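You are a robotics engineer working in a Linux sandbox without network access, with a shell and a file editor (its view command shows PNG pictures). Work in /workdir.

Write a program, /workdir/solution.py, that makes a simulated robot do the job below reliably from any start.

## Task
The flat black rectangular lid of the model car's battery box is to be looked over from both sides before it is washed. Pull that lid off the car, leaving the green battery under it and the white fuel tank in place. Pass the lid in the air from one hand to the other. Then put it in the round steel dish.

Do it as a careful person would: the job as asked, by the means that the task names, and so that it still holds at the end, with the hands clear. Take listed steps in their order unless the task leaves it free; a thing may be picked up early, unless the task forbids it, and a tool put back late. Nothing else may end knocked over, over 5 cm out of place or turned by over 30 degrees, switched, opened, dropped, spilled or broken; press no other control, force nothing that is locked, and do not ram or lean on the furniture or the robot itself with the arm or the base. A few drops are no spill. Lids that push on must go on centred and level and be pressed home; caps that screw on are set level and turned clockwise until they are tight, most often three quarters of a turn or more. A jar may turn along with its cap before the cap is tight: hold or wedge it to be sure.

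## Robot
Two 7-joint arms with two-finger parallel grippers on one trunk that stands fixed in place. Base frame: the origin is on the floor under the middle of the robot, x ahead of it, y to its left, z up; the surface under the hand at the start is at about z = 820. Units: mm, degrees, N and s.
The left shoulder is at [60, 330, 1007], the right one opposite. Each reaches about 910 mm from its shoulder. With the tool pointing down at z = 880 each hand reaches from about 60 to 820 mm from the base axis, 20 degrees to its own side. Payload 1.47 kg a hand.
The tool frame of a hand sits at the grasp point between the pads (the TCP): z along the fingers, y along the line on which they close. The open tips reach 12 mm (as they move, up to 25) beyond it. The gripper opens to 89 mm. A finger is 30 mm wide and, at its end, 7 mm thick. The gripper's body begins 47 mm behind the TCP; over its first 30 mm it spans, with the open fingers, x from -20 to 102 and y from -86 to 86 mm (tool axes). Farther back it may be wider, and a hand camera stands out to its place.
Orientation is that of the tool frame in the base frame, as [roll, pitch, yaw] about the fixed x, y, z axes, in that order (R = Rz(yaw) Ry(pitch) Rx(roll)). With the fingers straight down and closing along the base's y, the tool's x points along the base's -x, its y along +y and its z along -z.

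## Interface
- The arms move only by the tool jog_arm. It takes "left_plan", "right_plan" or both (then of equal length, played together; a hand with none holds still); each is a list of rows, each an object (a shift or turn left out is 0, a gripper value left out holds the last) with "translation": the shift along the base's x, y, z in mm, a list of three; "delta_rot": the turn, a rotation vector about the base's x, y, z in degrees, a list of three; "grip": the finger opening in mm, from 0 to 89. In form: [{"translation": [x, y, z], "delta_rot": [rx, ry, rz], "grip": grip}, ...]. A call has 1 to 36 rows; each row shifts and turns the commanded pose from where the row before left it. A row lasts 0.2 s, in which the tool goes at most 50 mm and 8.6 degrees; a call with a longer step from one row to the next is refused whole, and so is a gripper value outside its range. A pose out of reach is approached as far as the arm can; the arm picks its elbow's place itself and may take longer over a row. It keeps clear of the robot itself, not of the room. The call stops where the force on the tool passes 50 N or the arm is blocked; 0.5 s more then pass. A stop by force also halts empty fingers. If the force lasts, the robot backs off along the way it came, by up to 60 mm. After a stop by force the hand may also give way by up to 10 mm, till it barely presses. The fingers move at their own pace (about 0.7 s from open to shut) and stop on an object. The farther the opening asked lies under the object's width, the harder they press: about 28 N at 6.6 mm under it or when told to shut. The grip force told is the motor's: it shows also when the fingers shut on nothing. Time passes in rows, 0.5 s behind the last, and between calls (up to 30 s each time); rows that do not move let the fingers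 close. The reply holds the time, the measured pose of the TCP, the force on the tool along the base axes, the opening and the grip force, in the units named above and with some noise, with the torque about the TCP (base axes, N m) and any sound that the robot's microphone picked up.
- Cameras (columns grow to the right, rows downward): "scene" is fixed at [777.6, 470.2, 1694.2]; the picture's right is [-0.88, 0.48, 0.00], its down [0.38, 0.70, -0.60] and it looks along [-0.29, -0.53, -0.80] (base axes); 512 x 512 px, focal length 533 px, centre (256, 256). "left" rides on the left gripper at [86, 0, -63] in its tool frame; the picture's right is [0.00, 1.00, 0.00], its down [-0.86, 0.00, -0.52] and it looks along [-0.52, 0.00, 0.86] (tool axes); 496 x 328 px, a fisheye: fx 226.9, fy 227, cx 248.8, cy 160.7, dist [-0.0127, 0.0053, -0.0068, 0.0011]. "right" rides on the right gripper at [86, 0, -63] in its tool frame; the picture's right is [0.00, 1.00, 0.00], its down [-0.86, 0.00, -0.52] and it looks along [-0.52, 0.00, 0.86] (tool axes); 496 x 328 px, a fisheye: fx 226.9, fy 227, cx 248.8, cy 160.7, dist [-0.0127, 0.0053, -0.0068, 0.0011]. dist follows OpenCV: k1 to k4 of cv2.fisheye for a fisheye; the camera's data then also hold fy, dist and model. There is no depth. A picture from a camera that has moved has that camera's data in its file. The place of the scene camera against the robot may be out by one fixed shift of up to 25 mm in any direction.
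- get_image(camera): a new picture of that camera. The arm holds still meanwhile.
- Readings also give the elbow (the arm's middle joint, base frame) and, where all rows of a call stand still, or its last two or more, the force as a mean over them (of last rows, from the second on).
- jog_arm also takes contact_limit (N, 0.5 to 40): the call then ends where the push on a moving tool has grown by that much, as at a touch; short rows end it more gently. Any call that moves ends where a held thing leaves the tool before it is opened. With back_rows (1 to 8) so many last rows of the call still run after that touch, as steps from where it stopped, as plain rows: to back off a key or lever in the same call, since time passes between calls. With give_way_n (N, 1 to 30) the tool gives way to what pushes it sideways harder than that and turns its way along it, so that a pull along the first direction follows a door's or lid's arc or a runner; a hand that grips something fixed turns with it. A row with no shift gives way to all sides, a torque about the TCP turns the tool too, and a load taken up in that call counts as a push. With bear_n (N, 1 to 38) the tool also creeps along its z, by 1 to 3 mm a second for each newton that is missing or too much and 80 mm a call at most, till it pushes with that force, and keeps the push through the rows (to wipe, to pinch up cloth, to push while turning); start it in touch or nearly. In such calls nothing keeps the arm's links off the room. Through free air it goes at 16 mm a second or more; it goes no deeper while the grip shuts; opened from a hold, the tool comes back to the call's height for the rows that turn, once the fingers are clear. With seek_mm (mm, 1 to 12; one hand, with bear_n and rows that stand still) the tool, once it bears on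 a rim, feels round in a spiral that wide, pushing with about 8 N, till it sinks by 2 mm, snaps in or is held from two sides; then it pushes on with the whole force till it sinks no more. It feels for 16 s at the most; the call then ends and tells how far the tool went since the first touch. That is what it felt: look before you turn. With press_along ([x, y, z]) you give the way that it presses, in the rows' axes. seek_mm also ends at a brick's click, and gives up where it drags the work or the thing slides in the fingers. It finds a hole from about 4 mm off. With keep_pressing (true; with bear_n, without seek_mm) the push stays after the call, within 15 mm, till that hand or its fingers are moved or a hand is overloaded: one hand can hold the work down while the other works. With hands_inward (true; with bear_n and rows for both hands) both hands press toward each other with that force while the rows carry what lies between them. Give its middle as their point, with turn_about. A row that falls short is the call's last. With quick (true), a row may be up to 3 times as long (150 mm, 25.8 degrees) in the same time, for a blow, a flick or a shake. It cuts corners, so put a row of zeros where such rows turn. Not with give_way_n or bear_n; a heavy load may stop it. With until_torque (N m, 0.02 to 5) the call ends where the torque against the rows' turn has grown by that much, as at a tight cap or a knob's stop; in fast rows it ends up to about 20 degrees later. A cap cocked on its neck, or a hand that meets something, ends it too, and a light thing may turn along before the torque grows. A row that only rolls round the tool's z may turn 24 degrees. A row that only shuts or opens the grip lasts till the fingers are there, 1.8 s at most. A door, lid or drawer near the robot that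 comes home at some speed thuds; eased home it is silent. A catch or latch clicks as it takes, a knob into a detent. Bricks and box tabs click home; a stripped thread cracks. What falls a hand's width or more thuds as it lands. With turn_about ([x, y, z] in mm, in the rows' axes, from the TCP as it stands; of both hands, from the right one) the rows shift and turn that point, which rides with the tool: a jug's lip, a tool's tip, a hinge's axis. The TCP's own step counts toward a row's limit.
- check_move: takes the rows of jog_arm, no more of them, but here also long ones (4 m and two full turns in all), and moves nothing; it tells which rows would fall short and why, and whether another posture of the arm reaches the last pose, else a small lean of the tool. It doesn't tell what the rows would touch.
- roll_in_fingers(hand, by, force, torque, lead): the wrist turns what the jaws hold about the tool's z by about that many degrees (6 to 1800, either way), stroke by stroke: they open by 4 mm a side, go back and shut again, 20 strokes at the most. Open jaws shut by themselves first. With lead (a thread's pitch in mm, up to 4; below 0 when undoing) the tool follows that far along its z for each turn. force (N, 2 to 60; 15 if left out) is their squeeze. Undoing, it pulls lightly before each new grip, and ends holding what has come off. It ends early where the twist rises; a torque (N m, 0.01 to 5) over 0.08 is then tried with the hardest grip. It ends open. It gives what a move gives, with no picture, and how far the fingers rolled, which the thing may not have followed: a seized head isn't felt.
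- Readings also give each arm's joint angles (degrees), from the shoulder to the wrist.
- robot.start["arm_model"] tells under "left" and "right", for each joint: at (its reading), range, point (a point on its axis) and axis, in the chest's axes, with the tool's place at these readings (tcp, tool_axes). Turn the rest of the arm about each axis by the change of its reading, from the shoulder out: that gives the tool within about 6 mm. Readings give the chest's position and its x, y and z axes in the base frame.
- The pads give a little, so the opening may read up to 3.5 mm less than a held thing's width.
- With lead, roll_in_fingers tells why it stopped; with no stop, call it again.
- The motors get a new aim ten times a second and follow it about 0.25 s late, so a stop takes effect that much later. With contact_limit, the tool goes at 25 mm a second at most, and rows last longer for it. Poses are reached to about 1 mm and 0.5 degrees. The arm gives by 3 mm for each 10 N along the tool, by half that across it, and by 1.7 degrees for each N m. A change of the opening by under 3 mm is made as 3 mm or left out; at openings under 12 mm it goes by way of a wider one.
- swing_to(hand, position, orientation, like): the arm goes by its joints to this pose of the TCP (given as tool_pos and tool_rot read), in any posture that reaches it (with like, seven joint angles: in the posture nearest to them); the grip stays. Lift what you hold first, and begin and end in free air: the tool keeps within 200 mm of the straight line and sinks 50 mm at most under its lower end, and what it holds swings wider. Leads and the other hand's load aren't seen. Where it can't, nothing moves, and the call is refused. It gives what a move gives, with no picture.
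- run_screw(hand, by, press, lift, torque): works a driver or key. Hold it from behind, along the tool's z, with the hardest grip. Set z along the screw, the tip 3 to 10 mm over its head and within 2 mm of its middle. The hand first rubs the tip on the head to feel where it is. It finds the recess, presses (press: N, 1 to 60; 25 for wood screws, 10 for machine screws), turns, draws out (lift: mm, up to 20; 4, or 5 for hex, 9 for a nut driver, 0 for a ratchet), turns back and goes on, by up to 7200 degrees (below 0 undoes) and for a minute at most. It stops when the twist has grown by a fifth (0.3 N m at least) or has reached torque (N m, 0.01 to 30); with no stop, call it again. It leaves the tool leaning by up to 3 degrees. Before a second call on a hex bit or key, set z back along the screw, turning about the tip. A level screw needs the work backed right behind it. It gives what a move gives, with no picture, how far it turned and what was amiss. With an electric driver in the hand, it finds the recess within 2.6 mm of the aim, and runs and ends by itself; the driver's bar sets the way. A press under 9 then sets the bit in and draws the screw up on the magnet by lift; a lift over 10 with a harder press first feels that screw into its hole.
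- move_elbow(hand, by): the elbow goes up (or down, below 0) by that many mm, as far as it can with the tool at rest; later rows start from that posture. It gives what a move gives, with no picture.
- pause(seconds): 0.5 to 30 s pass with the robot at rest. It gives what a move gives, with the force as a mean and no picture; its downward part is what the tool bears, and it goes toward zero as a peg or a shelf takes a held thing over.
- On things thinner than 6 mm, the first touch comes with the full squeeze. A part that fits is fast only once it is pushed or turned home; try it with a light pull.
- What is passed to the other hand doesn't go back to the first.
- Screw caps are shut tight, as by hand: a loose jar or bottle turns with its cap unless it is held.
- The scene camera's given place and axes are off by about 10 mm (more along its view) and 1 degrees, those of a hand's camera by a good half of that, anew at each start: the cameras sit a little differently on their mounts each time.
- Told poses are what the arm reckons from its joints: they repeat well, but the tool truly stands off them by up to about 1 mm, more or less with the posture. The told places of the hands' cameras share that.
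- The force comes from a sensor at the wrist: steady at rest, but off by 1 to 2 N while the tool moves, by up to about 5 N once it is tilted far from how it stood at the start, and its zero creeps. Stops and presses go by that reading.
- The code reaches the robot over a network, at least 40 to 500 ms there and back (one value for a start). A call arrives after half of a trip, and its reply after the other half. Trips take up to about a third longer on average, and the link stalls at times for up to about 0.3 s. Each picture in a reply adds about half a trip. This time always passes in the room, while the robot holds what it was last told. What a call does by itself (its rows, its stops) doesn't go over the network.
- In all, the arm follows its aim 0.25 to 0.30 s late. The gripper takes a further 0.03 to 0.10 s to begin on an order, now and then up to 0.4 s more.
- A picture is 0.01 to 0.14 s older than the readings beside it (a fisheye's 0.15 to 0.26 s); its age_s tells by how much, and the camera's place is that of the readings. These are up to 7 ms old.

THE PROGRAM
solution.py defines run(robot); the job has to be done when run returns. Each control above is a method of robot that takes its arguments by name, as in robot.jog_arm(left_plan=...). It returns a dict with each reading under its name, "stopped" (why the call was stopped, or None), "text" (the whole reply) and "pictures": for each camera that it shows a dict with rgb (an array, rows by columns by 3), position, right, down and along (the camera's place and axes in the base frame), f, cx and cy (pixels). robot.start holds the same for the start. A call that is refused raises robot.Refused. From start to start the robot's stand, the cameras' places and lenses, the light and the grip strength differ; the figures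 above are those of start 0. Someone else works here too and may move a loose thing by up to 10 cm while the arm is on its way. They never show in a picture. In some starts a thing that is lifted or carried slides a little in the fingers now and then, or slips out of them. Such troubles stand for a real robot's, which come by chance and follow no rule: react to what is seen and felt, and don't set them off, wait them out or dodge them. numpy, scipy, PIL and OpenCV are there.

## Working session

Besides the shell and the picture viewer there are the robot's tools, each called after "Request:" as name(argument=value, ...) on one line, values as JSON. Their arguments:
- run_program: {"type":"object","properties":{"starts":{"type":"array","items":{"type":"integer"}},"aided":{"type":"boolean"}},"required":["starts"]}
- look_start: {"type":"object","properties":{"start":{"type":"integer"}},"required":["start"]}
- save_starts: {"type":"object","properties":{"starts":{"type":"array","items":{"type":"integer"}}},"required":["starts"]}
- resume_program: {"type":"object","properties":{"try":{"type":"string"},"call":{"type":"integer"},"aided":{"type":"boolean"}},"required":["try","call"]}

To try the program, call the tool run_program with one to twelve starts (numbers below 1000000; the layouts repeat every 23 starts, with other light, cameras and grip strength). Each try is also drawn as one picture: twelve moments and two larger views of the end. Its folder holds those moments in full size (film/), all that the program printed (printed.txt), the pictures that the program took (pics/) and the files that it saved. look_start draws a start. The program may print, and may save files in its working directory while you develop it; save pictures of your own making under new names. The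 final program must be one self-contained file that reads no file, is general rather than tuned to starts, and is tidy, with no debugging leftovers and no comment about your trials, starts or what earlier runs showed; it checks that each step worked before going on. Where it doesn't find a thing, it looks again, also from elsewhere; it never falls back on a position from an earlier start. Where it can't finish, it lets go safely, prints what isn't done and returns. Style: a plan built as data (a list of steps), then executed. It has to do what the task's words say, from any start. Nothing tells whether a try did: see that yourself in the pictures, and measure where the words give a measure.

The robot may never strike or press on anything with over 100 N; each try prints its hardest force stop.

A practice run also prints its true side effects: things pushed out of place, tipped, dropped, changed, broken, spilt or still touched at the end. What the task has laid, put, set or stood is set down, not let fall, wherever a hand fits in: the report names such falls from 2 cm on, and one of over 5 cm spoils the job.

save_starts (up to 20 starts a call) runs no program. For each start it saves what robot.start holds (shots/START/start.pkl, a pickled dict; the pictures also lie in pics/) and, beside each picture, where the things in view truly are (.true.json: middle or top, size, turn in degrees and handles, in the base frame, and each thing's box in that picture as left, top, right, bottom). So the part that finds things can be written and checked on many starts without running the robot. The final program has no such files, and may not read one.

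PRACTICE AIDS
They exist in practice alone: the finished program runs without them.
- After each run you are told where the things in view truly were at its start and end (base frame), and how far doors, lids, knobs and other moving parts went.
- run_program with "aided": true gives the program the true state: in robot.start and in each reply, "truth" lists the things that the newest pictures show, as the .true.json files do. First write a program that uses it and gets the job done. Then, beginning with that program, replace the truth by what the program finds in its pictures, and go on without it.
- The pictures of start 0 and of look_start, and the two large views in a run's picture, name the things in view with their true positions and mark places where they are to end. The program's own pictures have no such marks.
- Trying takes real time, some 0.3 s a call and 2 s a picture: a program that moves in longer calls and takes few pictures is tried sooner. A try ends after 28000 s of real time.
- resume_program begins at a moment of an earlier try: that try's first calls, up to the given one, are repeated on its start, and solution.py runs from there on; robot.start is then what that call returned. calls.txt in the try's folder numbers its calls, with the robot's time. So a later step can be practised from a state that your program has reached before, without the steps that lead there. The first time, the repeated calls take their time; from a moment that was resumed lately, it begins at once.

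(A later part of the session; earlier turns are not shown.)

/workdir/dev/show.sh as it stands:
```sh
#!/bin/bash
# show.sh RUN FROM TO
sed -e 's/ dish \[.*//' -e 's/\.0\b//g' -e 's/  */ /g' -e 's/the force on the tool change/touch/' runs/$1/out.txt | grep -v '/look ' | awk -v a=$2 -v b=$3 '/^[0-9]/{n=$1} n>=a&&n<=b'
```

View /workdir/dev/final_check.png

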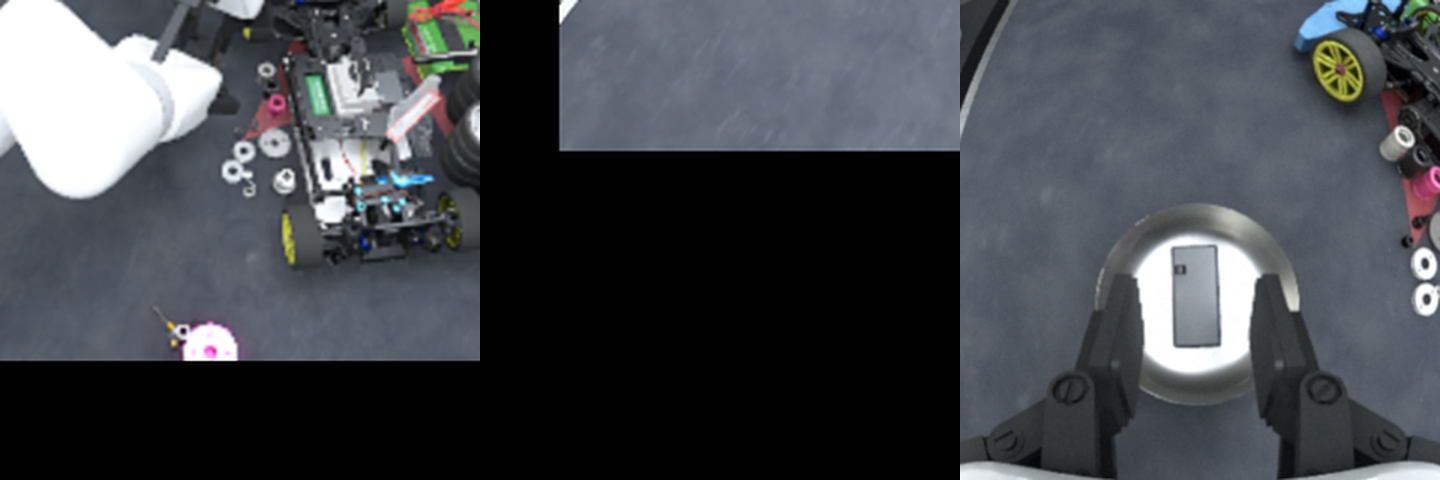

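Request:
run_program(starts=[7,10,35,49,55,58,63])

```text
start 7: the program ran to its end; ended at 91 s after 65 calls; force stops 0; side effects: none; picture: runs/025_start7/film.png
truly, at the start (base frame, mm): model car middle [741.0, 128.0, 880.0], turned -57.0 degrees; battery box lid middle [717.0, 110.0, 860.0], turned -57.0 degrees; steel parts dish middle [500.0, 0.0, 832.0], turned -90.0 degrees; front foam wheel middle [616.0, 173.0, 850.0], turned -57.0 degrees; front left steering knuckle middle [624.0, 178.0, 850.0], turned to -0.0 degrees (shut -18.0, open 18.0)
truly, at the end (base frame, mm): model car middle [742.0, 127.0, 880.0], turned -57.0 degrees; battery box lid middle [501.0, 2.0, 831.0], turned -89.0 degrees; steel parts dish middle [500.0, 0.0, 832.0], turned -90.0 degrees; front foam wheel middle [617.0, 172.0, 850.0], turned -57.0 degrees; front left steering knuckle middle [625.0, 177.0, 850.0], turned to -0.0 degrees (shut -18.0, open 18.0); front left suspension arm middle [653.0, 188.0, 841.0], turned to -0.0 degrees (shut 0.0, open 4.0); front left tie rod middle [670.0, 168.0, 849.0], turned to 0.0 degrees (shut -20.0, open 20.0); exhaust coupler middle [655.0, 115.0, 833.0], turned -90.0 degrees; front belt pulley middle [672.0, 136.0, 842.0], turned to 3.3 degrees (shut 0.0, open 360.0); exhaust coupler middle [667.0, 100.0, 833.0], turned -90.0 degrees
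truly, parts that move: front left steering knuckle turns from -18 (shut) to 18 (open) degrees: -0 at the start, -0 to -0 on the way, -0 at the end; rear left suspension arm turns from 0 (shut) to 4 (open) degrees: -0 at the start, -0 to -0 on the way, -0 at the end; rear belt pulley turns from 0 (shut) to 360 (open) degrees: 1.9 at the start, 1.9 to 1.9 on the way, 1.9 at the end; front left suspension arm turns from 0 (shut) to 4 (open) degrees: -0 at the start, -0 to -0 on the way, -0 at the end; front left tie rod turns from -20 (shut) to 20 (open) degrees: 0 at the start, 0 to 0 on the way, 0 at the end; front right suspension arm turns from 0 (shut) to 4 (open) degrees: -0 at the start, -0 to -0 on the way, -0 at the end; front belt pulley turns from 0 (shut) to 360 (open) degrees: 1.4 at the start, -0 to 3.6 on the way, 3.3 at the end; front right steering knuckle turns from -18 (shut) to 18 (open) degrees: -0 at the start, -0 to -0 on the way, -0 at the end
Done: the lid lies in the dish.

start 10: the program ran to its end; ended at 89 s after 65 calls; force stops 0; side effects: none; picture: runs/025_start10/film.png
truly, at the start (base frame, mm): model car middle [741.0, 128.0, 880.0], turned -57.0 degrees; battery box lid middle [717.0, 110.0, 860.0], turned -57.0 degrees; steel parts dish middle [500.0, 0.0, 832.0], turned -90.0 degrees; front foam wheel middle [616.0, 173.0, 850.0], turned -57.0 degrees; front left suspension arm middle [652.0, 189.0, 841.0], turned to -0.0 degrees (shut 0.0, open 4.0); front left tie rod middle [670.0, 168.0, 849.0], turned to 0.0 degrees (shut -20.0, open 20.0); front belt pulley middle [671.0, 137.0, 842.0], turned to 1.4 degrees (shut 0.0, open 360.0); exhaust coupler middle [655.0, 115.0, 833.0], turned -90.0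 degrees; exhaust coupler middle [667.0, 100.0, 833.0], turned -90.0 degrees; exhaust coupler middle [681.0, 83.0, 833.0], turned -90.0 degrees; pinion gear middle [654.0, 39.0, 824.0], turned -90.0 degrees; clutch nut middle [669.0, 54.0, 830.0], turned -80.0 degrees; front right suspension arm middle [725.0, 236.0, 841.0], turned to -0.0 degrees (shut 0.0, open 4.0); tank lid middle [751.0, 145.0, 877.0], turned to -0.0 degrees (shut 0.0, open 85.0); front right tie rod middle [738.0, 213.0, 849.0], turned to 0.0 degrees (shut -20.0, open 20.0); front right steering knuckle middle [743.0, 256.0, 850.0], turned to -0.0 degrees (shut -18.0, open 18.0)
truly, at the end (base frame, mm): model car middle [742.0, 127.0, 880.0], turned -57.0 degrees; battery box lid middle [498.0, 0.0, 831.0], turned -89.0 degrees; steel parts dish middle [500.0, 0.0, 832.0], turned -90.0 degrees; front foam wheel middle [616.0, 173.0, 850.0], turned -57.0 degrees; front left steering knuckle middle [624.0, 178.0, 850.0], turned to -0.1 degrees (shut -18.0, open 18.0); front left suspension arm middle [652.0, 189.0, 841.0], turned to -0.0 degrees (shut 0.0, open 4.0); front left tie rod middle [670.0, 168.0, 849.0], turned to 0.1 degrees (shut -20.0, open 20.0); exhaust coupler middle [655.0, 115.0, 833.0], turned -90.0 degrees; front belt pulley middle [671.0, 137.0, 842.0], turned to 2.0 degrees (shut 0.0, open 360.0); exhaust coupler middle [667.0, 100.0, 833.0], turned -90.0 degrees
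truly, parts that move: front left suspension arm turns from 0 (shut) to 4 (open) degrees: -0 at the start, -0 to -0 on the way, -0 at the end; front left tie rod turns from -20 (shut) to 20 (open) degrees: 0 at the start, 0 to 0.1 on the way, 0.1 at the end; front belt pulley turns from 0 (shut) to 360 (open) degrees: 1.4 at the start, 1.4 to 2.2 on the way, 2 at the end; front right suspension arm turns from 0 (shut) to 4 (open) degrees: -0 at the start, -0 to -0 on the way, -0 at the end; tank lid turns from 0 (shut) to 85 (open) degrees: -0 at the start, -0 to -0 on the way, -0 at the end; front right tie rod turns from -20 (shut) to 20 (open) degrees: 0 at the start, 0 to 0 on the way, 0 at the end; front right steering knuckle turns from -18 (shut) to 18 (open) degrees: -0 at the start, -0 to -0 on the way, -0 at the end; bench scale tare button slides from 0 (shut) to 2 (open) mm: -0 at the start, -0 to -0 on the way, -0 at the end
Done: the lid lies in the dish.

start 35: the program ran to its end; ended at 90 s after 65 calls; force stops 0; side effects: none; picture: runs/025_start35/film.png
truly, at the start (base frame, mm): model car middle [741.0, 128.0, 880.0], turned -57.0 degrees; battery box lid middle [717.0, 110.0, 860.0], turned -57.0 degrees; steel parts dish middle [500.0, 0.0, 832.0], turned -90.0 degrees; front foam wheel middle [616.0, 173.0, 850.0], turned -57.0 degrees; front left steering knuckle middle [624.0, 178.0, 850.0], turned to -0.0 degrees (shut -18.0, open 18.0); pinion gear middle [654.0, 39.0, 824.0], turned -90.0 degrees; clutch shoe middle [667.0, -4.0, 822.0], turned -51.0 degrees
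truly, at the end (base frame, mm): model car middle [742.0, 127.0, 880.0], turned -57.0 degrees; battery box lid middle [501.0, -2.0, 831.0], turned -89.0 degrees; steel parts dish middle [500.0, 0.0, 832.0], turned -90.0 degrees; front foam wheel middle [616.0, 172.0, 850.0], turned -57.0 degrees; front left steering knuckle middle [624.0, 178.0, 850.0], turned to -0.1 degrees (shut -18.0, open 18.0); front left suspension arm middle [652.0, 188.0, 841.0], turned to -0.0 degrees (shut 0.0, open 4.0); front left tie rod middle [670.0, 168.0, 849.0], turned to 0.1 degrees (shut -20.0, open 20.0); exhaust coupler middle [655.0, 115.0, 833.0], turned -90.0 degrees; front belt pulley middle [671.0, 136.0, 842.0], turned to 2.2 degrees (shut 0.0, open 360.0); exhaust coupler middle [667.0, 100.0, 833.0], turned -90.0 degrees
truly, parts that move: front left steering knuckle turns from -18 (shut) to 18 (open) degrees: -0 at the start, -0.1 to -0 on the way, -0.1 at the end; bench scale tare button slides from 0 (shut) to 2 (open) mm: -0 at the start, -0 to -0 on the way, -0 at the end; rear left suspension arm turns from 0 (shut) to 4 (open) degrees: -0 at the start, -0 to -0 on the way, -0 at the end; rear belt pulley turns from 0 (shut) to 360 (open) degrees: 1.9 at the start, 1.9 to 1.9 on the way, 1.9 at the end; front left suspension arm turns from 0 (shut) to 4 (open) degrees: -0 at the start, -0 to -0 on the way, -0 at the end; front left tie rod turns from -20 (shut) to 20 (open) degrees: 0 at the start, 0 to 0.1 on the way, 0.1 at the end; front right suspension arm turns from 0 (shut) to 4 (open) degrees: -0 at the start, -0 to -0 on the way, -0 at the end; front belt pulley turns from 0 (shut) to 360 (open) degrees: 1.4 at the start, 1.4 to 2.2 on the way, 2.2 at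 the end
Done: the lid lies in the dish.

start 49: the program ran to its end; ended at 105 s after 65 calls; force stops 0; side effects: none; picture: runs/025_start49/film.png
truly, at the start (base frame, mm): model car middle [691.0, 78.0, 880.0], turned -57.0 degrees; battery box lid middle [667.0, 60.0, 860.0], turned -57.0 degrees; steel parts dish middle [450.0, -50.0, 832.0], turned -90.0 degrees; front foam wheel middle [566.0, 123.0, 850.0], turned -57.0 degrees; front left steering knuckle middle [574.0, 128.0, 850.0], turned to -0.0 degrees (shut -18.0, open 18.0); front left suspension arm middle [602.0, 139.0, 841.0], turned to -0.0 degrees (shut 0.0, open 4.0); front left tie rod middle [620.0, 118.0, 849.0], turned to 0.0 degrees (shut -20.0, open 20.0); front belt pulley middle [621.0, 87.0, 842.0], turned to 1.4 degrees (shut 0.0, open 360.0); exhaust coupler middle [605.0, 65.0, 833.0], turned -90.0 degrees; front right suspension arm middle [675.0, 186.0, 841.0], turned to -0.0 degrees (shut 0.0, open 4.0); clutch shoe middle [617.0, -54.0, 822.0], turned -51.0 degrees; pinion gear middle [604.0, -11.0, 824.0], turned -90.0 degrees; front right tie rod middle [688.0, 163.0, 849.0], turned to 0.0 degrees (shut -20.0, open 20.0); front foam wheel middle [701.0, 211.0, 850.0], turned -57.0 degrees; exhaust coupler middle [617.0, 50.0, 833.0], turned -90.0 degrees; clutch shoe middle [619.0, -28.0, 822.0], turned -54.0 degrees
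truly, at the end (base frame, mm): model car middle [691.0, 78.0, 880.0], turned -57.0 degrees; battery box lid middle [450.0, -48.0, 831.0], turned -89.0 degrees; steel parts dish middle [450.0, -50.0, 832.0], turned -90.0 degrees; front foam wheel middle [566.0, 123.0, 850.0], turned -57.0 degrees; front left steering knuckle middle [574.0, 128.0, 850.0], turned to -0.1 degrees (shut -18.0, open 18.0); front left suspension arm middle [602.0, 139.0, 841.0], turned to -0.0 degrees (shut 0.0, open 4.0); front left tie rod middle [620.0, 118.0, 849.0], turned to 0.1 degrees (shut -20.0, open 20.0); nitro engine middle [652.0, -237.0, 865.0], turned -110.0 degrees; front belt pulley middle [621.0, 87.0, 842.0], turned to 1.4 degrees (shut 0.0, open 360.0); exhaust coupler middle [605.0, 65.0, 833.0], turned -90.0 degrees; front right suspension arm middle [675.0, 186.0, 841.0], turned to -0.0 degrees (shut 0.0, open 4.0); front right steering knuckle middle [693.0, 205.0, 850.0], turned to -0.1 degrees (shut -18.0, open 18.0); exhaust coupler middle [617.0, 50.0, 833.0], turned -90.0 degrees; front right tie rod middle [688.0, 163.0, 849.0], turned to 0.1 degrees (shut -20.0, open 20.0); clutch shoe middle [617.0, -54.0, 822.0], turned -51.0 degrees; front foam wheel middle [701.0, 210.0, 850.0], turned -57.0 degrees
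truly, parts that move: front left steering knuckle turns from -18 (shut) to 18 (open) degrees: -0 at the start, -0.1 to -0 on the way, -0.1 at the end; front left suspension arm turns from 0 (shut) to 4 (open) degrees: -0 at the start, -0 to -0 on the way, -0 at the end; front left tie rod turns from -20 (shut) to 20 (open) degrees: 0 at the start, 0 to 0.1 on the way, 0.1 at the end; front belt pulley turns from 0 (shut) to 360 (open) degrees: 1.4 at the start, 1.4 to 2.3 on the way, 1.4 at the end; front right suspension arm turns from 0 (shut) to 4 (open) degrees: -0 at the start, -0 to -0 on the way, -0 at the end; front right tie rod turns from -20 (shut) to 20 (open) degrees: 0 at the start, 0 to 0.1 on the way, 0.1 at the end; bench scale tare button slides from 0 (shut) to 2 (open) mm: -0 at the start, -0 to -0 on the way, -0 at the end; rear left suspension arm turns from 0 (shut) to 4 (open) degrees: -0 at the start, -0 to -0 on the way, -0 at the end
Done: the lid lies in the dish.

start 55: the program ran to its end; ended at 94 s after 68 calls; force stops 0; side effects: none; picture: runs/025_start55/film.png
truly, at the start (base frame, mm): model car middle [691.0, 78.0, 880.0], turned -57.0 degrees; battery box lid middle [667.0, 61.0, 860.0], turned -57.0 degrees; steel parts dish middle [450.0, -50.0, 832.0], turned -90.0 degrees; front foam wheel middle [566.0, 123.0, 850.0], turned -57.0 degrees; front left steering knuckle middle [574.0, 128.0, 850.0], turned to -0.0 degrees (shut -18.0, open 18.0); front left suspension arm middle [602.0, 139.0, 841.0], turned to -0.0 degrees (shut 0.0, open 4.0); clutch shoe middle [617.0, -54.0, 822.0], turned -51.0 degrees; front left tie rod middle [620.0, 118.0, 849.0], turned to 0.0 degrees (shut -20.0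, open 20.0); clutch shoe middle [619.0, -27.0, 822.0], turned -54.0 degrees; clutch nut middle [619.0, 5.0, 830.0], turned -80.0 degrees; front belt pulley middle [621.0, 87.0, 842.0], turned to 1.4 degrees (shut 0.0, open 360.0); nitro engine middle [652.0, -237.0, 865.0], turned -110.0 degrees; exhaust coupler middle [605.0, 65.0, 833.0], turned -90.0 degrees; exhaust coupler middle [617.0, 50.0, 833.0], turned -90.0 degrees; exhaust coupler middle [631.0, 33.0, 833.0], turned -90.0 degrees; flywheel middle [645.0, -3.0, 826.0], turned -54.0 degrees
truly, at the end (base frame, mm): model car middle [692.0, 78.0, 880.0], turned -57.0 degrees; battery box lid middle [446.0, -50.0, 831.0], turned -89.0 degrees; steel parts dish middle [450.0, -50.0, 832.0], turned -90.0 degrees; front foam wheel middle [566.0, 123.0, 850.0], turned -57.0 degrees; front left steering knuckle middle [574.0, 128.0, 850.0], turned to -0.1 degrees (shut -18.0, open 18.0); front left suspension arm middle [602.0, 139.0, 841.0], turned to -0.0 degrees (shut 0.0, open 4.0); front left tie rod middle [620.0, 118.0, 849.0], turned to 0.1 degrees (shut -20.0, open 20.0); nitro engine middle [652.0, -237.0, 865.0], turned -110.0 degrees; front belt pulley middle [621.0, 87.0, 842.0], turned to 1.8 degrees (shut 0.0, open 360.0); exhaust coupler middle [605.0, 65.0, 833.0], turned -90.0 degrees; front right suspension arm middle [675.0, 186.0, 841.0], turned to -0.0 degrees (shut 0.0, open 4.0); front right steering knuckle middle [693.0, 205.0, 850.0], turned to -0.1 degrees (shut -18.0, open 18.0); exhaust coupler middle [617.0, 50.0, 833.0], turned -90.0 degrees; front right tie rod middle [688.0, 163.0, 849.0], turned to 0.1 degrees (shut -20.0, open 20.0); clutch shoe middle [617.0, -54.0, 822.0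], turned -51.0 degrees; front foam wheel middle [701.0, 211.0, 850.0], turned -57.0 degrees
truly, parts that move: front left steering knuckle turns from -18 (shut) to 18 (open) degrees: -0 at the start, -0.1 to -0 on the way, -0.1 at the end; front left suspension arm turns from 0 (shut) to 4 (open) degrees: -0 at the start, -0 to -0 on the way, -0 at the end; front left tie rod turns from -20 (shut) to 20 (open) degrees: 0 at the start, 0 to 0.1 on the way, 0.1 at the end; front belt pulley turns from 0 (shut) to 360 (open) degrees: 1.4 at the start, 1.4 to 2.1 on the way, 1.8 at the end; bench scale tare button slides from 0 (shut) to 2 (open) mm: -0 at the start, -0 to -0 on the way, -0 at the end; rear left suspension arm turns from 0 (shut) to 4 (open) degrees: -0 at the start, -0 to -0 on the way, -0 at the end; rear belt pulley turns from 0 (shut) to 360 (open) degrees: 1.9 at the start, 1.9 to 1.9 on the way, 1.9 at the end; rear left axle turns from 0 (shut) to 360 (open) degrees: -1 at the start, -1 to -1 on the way, -1 at the end
Done: the lid lies in the dish.

start 58: the program ran to its end; ended at 91 s after 65 calls; force stops 0; side effects: none; picture: runs/025_start58/film.png
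truly, at the start (base frame, mm): model car middle [741.0, 128.0, 880.0], turned -57.0 degrees; battery box lid middle [717.0, 111.0, 860.0], turned -57.0 degrees; steel parts dish middle [500.0, 0.0, 832.0], turned -90.0 degrees; clutch shoe middle [667.0, -4.0, 822.0], turned -51.0 degrees; nitro engine middle [702.0, -187.0, 865.0], turned -110.0 degrees; pinion gear middle [654.0, 39.0, 824.0], turned -90.0 degrees; front foam wheel middle [616.0, 173.0, 850.0], turned -57.0 degrees
truly, at the end (base frame, mm): model car middle [742.0, 128.0, 880.0], turned -57.0 degrees; battery box lid middle [499.0, 1.0, 831.0], turned -89.0 degrees; steel parts dish middle [500.0, 0.0, 832.0], turned -90.0 degrees; front foam wheel middle [616.0, 173.0, 850.0], turned -57.0 degrees; front left steering knuckle middle [624.0, 178.0, 850.0], turned to -0.1 degrees (shut -18.0, open 18.0); front left suspension arm middle [652.0, 189.0, 841.0], turned to -0.0 degrees (shut 0.0, open 4.0); front left tie rod middle [670.0, 168.0, 849.0], turned to 0.1 degrees (shut -20.0, open 20.0); exhaust coupler middle [655.0, 115.0, 833.0], turned -90.0 degrees; front belt pulley middle [671.0, 137.0, 842.0], turned to 1.9 degrees (shut 0.0, open 360.0); exhaust coupler middle [667.0, 100.0, 833.0], turned -90.0 degrees
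truly, parts that move: bench scale tare button slides from 0 (shut) to 2 (open) mm: -0 at the start, -0 to -0 on the way, -0 at the end; rear left suspension arm turns from 0 (shut) to 4 (open) degrees: -0 at the start, -0 to -0 on the way, -0 at the end; rear belt pulley turns from 0 (shut) to 360 (open) degrees: 1.9 at the start, 1.9 to 1.9 on the way, 1.9 at the end; front left suspension arm turns from 0 (shut) to 4 (open) degrees: -0 at the start, -0 to -0 on the way, -0 at the end; front left tie rod turns from -20 (shut) to 20 (open) degrees: 0 at the start, 0 to 0.1 on the way, 0.1 at the end; front right suspension arm turns from 0 (shut) to 4 (open) degrees: -0 at the start, -0 to -0 on the way, -0 at the end; front belt pulley turns from 0 (shut) to 360 (open) degrees: 1.4 at the start, 1.2 to 2.3 on the way, 1.9 at the end; front right steering knuckle turns from -18 (shut) to 18 (open) degrees: -0 at the start, -0 to -0 on the way, -0 at the end
Done: the lid lies in the dish.

start 63: the program ran to its end; ended at 97 s after 65 calls; force stops 0; side effects: none; picture: runs/025_start63/film.png
truly, at the start (base frame, mm): model car middle [741.0, 78.0, 880.0], turned -57.0 degrees; battery box lid middle [717.0, 60.0, 860.0], turned -57.0 degrees; steel parts dish middle [500.0, -50.0, 832.0], turned -90.0 degrees; front foam wheel middle [616.0, 123.0, 850.0], turned -57.0 degrees; front left steering knuckle middle [624.0, 128.0, 850.0], turned to -0.0 degrees (shut -18.0, open 18.0); front left suspension arm middle [652.0, 139.0, 841.0], turned to -0.0 degrees (shut 0.0, open 4.0)
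truly, at the end (base frame, mm): model car middle [742.0, 77.0, 880.0], turned -57.0 degrees; battery box lid middle [506.0, -51.0, 831.0], turned -89.0 degrees; steel parts dish middle [500.0, -50.0, 832.0], turned -90.0 degrees; front foam wheel middle [617.0, 122.0, 850.0], turned -57.0 degrees; front left steering knuckle middle [625.0, 128.0, 850.0], turned to -0.1 degrees (shut -18.0, open 18.0); front left suspension arm middle [652.0, 138.0, 841.0], turned to -0.0 degrees (shut 0.0, open 4.0); front left tie rod middle [670.0, 118.0, 849.0], turned to 0.1 degrees (shut -20.0, open 20.0); nitro engine middle [702.0, -237.0, 865.0], turned -110.0 degrees
truly, parts that move: front left steering knuckle turns from -18 (shut) to 18 (open) degrees: -0 at the start, -0.1 to -0 on the way, -0.1 at the end; front left suspension arm turns from 0 (shut) to 4 (open) degrees: -0 at the start, -0 to -0 on the way, -0 at the end; rear left suspension arm turns from 0 (shut) to 4 (open) degrees: -0 at the start, -0 to -0 on the way, -0 at the end; rear belt pulley turns from 0 (shut) to 360 (open) degrees: 1.9 at the start, 1.9 to 1.9 on the way, 1.9 at the end; front belt pulley turns from 0 (shut) to 360 (open) degrees: 1.4 at the start, 1.4 to 3 on the way, 2.3 at the end; front left tie rod turns from -20 (shut) to 20 (open) degrees: 0 at the start, 0 to 0.1 on the way, 0.1 at the end; front right suspension arm turns from 0 (shut) to 4 (open) degrees: -0 at the start, -0 to -0 on the way, -0 at the end; front right steering knuckle turns from -18 (shut) to 18 (open) degrees: -0 at the start, -0 to -0 on the way, -0 at the end
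Done: the lid lies in the dish.
```

```bash
cd /workdir; cat dev/drop.py; cat dev/wrap.py; tail -n 3 runs/020_start48/solution.py runs/021_start56/solution.py runs/022_start66/solution.py; cat dev/f.sh
```

```text
# ======== forced drops ========
import zlib as _z
def _mk(modes):
    st = {}
    def hook(s, h, k, path):
        if not st:
            rng = np.random.default_rng(_z.crc32(repr(s.start['left_tool_pos']).encode()))
            st.update(mode=modes[PICK.get(round(s.start['left_tool_pos'][0]*10), rng.integers(len(modes)))], frac=rng.random(), moving=rng.random() < .5, done=False); _say('MODE', st)
        if st['done'] or path != st['mode'][0]: return None
        st['n'] = st.get('n', 0) + 1
        if st['n'] < st['mode'][1]: return None
        st['done'] = True
        if len(st['mode']) > 3:
            o = st['mode'][3]; _say('FORCED DROP', st['mode'])
            s.r.jog_arm(**{o+'_plan': [{'grip': s.last[o+'_finger_gap']+8}]}); s.r.jog_arm(**{o+'_plan': [{'grip': 0}]})
            return None
        rows = k[h+'_plan']; lo, hi = st['mode'][2]; fr = lo + (hi-lo)*st['frac']
        T = np.sum([r.get('translation', [0,0,0]) for r in rows], axis=0)*fr; R = np.sum([r.get('delta_rot', [0,0,0]) for r in rows], axis=0)*fr
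        n = max(1, round(len(rows)*fr)); g = s.last[h+'_finger_gap']
        if st['moving']:
            new = [dict(r) for r in rows[:n+1]]; new[max(n-2, 0)]['grip'] = g+8
            s.r.jog_arm(**{h+'_plan': new})
        else:
            s.r.jog_arm(**{h+'_plan': [{'translation': (T/len(rows)).tolist(), 'delta_rot': (R/len(rows)).tolist()}]*len(rows)})
            s.r.jog_arm(**{h+'_plan': [{'grip': g+8}]})
        _say('FORCED DROP', st['mode'], '%.2f' % fr, st['moving'])
        return s.r.jog_arm(**{h+'_plan': [{'grip': 0}]})
    return hook
PICK = {}


# ======== dev logging ========
import pickle as _pk, contextlib as _cl, traceback as _tb, sys as _sys
_run = run; _search = search; _LOG = []; _OUT = []
def _say(*a): _OUT.append(' '.join(str(x) for x in a))
np.set_printoptions(precision=1, suppress=True, linewidth=200)
def search(picture, template, centre, reach, step, yaws=(0,), rises=(0,)):
    r = _search(picture, template, centre, reach, step, yaws, rises)
    _say('  see', template.rate.__name__[5:], 'pic', len(_LOG)-1, '%.2f' % r.score, r.place, '%.1f' % r.yaw)
    return r
class _Proxy:
    def __init__(s, r): s.r = r; s.start = r.start; s.Refused = r.Refused; s.last = dict(r.start); s.T = {}; s.n = 0
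    def _note(s, rep):
        s.last.update({k: v for k, v in rep.items() if k != 'pictures'}); s.n += 1
        for t in rep.get('truth') or []: s.T[t['name']] = t
        t = s.T.get('battery box lid'); d = s.T.get('steel parts dish')
        return ('lid %s %s %s' % (t['centre'], t['yaw'], t['tilt']) if t else '') + (' dish %s' % d['centre'][:2] if d else '')
    def jog_arm(s, **k):
        h = 'left' if 'left_plan' in k else 'right'
        f = _sys._getframe(1); names = []
        while f and f.f_code.co_name != 'run': names.append(f.f_code.co_name); f = f.f_back
        rep = (HOOK and HOOK(s, h, k, '/'.join(names[::-1][:-1]))) or s.r.jog_arm(**k); tr = s._note(rep)
        _say(s.n, 't%.1f' % rep['clock'], '/'.join(names[::-1][:-1]), h[0], np.array(rep[h+'_tool_pos']), 'F', np.array(rep[h+'_force']), 'gap', rep[h+'_finger_gap'],
             'STOP '+rep['stopped'][rep['stopped'].find(':')+2:][:28] if rep['stopped'] else '', [l for l in rep['text'].split('\n') if 'heard' in l] or '', tr)
        return rep
    def get_image(s, camera):
        rep = s.r.get_image(camera=camera); s._note(rep)
        _LOG.append({'tag': _sys._getframe(2).f_code.co_name, 'cam': camera, 'pic': rep['pictures'][camera], 'rep': dict(s.last, truth=list(s.T.values()))})
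        return rep
HOOK = None
_choose = choose_grip
def choose_grip(job, lid, views):
    _choose(job, lid, views); _say('  CHOICE', {None: 'pull', BY_NUB: 'nub', BY_SIDES: 'sides', BY_SIDES_OR_FACES: 'any'}[job.grip], '%.2f' % job.lid.score, job.lid.place, '%.0f roll %.0f' % (job.lid.yaw, lid.roll))
def run(robot):
    class W:
        def write(s, t):
            if t.strip(): _say('PRINT', t); _sys.__stdout__ and _real.write(t+'\n')
        def flush(s): pass
    _real = _sys.stdout
    try:
        with _cl.redirect_stdout(W()): _run(_Proxy(robot))
    except Exception as e: _say(_tb.format_exc()); print(_tb.format_exc() if type(e).__name__ != '_Enough' else '')
    open('out.txt', 'w').write('\n'.join(_OUT)+'\n'); _pk.dump(_LOG, open('log.pkl', 'wb'))
_fit = fit_lid
def fit_lid(*a):
    r = _fit(*a); _say('  fit pic', len(_LOG)-1, '%.2f' % r.score, r.place, '%.0f roll %.0f' % (r.yaw, r.roll)); return r
_he = height_error
def height_error(*a):
    r = _he(*a); _say('  height error', r); return r
==> runs/020_start48/solution.py <==
        return s.r.jog_arm(**{h+'_plan': [{'grip': 0}]})
    return hook
HOOK = _mk([('offer_lid/carry/go', 1, (0.05, 0.7)), ('offer_lid/carry/go', 2, (0.3, 0.9)), ('bring_over_dish/carry/go', 1, (0.0, 0.9))])

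==> runs/021_start56/solution.py <==
    return hook
PICK = {}
HOOK = _mk([('set_lid_down/carry/go', 1, (0.2, 0.9)), ('pull_lid_off/carry/go', 2, (0.0, 0.8)), ('pull_lid_off/carry/go', 1, (0.3, 1.0)), ('pass_lid/feel', 1, None, 'left'), ('pass_lid/go', 1, None, 'left'), ('withdraw_left/go', 1, None, 'right'), ('bring_over_dish/carry/go', 1, (0.4, 1.0))])

==> runs/022_start66/solution.py <==
    return hook
PICK = {}
HOOK = _mk([('offer_lid/carry/go', 1, (0.12, 0.42))])
#!/bin/bash
dev/show.sh $1 $2 $3 | grep -v -E "see nub|see finger|see seated|see car" | sed -e 's/F \[[^]]*\]//' -e 's/take_from_above/tfa/' -e 's/carry.go.play.check_hold/../' -e 's/find_loose_lid/fll/' -e 's/look_round.<listcomp>.look_from/lr/' -e 's/look_round.look_from/lr/'| cut -c1-125
```

```bash
cd /workdir; cat dev/main.py dev/wrap.py dev/drop.py > solution.py; echo "HOOK = _mk([('offer_lid/carry/go', 1, (0.0, 0.9)), ('offer_lid/carry/go', 2, (0.3, 0.9)), ('bring_over_dish/carry/go', 1, (0.0, 1.0)), ('pull_lid_off/carry/go', 2, (0.0, 0.9)), ('pick_lid_up/feel', 1, (0.3, 1.0))])" >> solution.py; python -m py_compile solution.py
```

```text
(no output)
```

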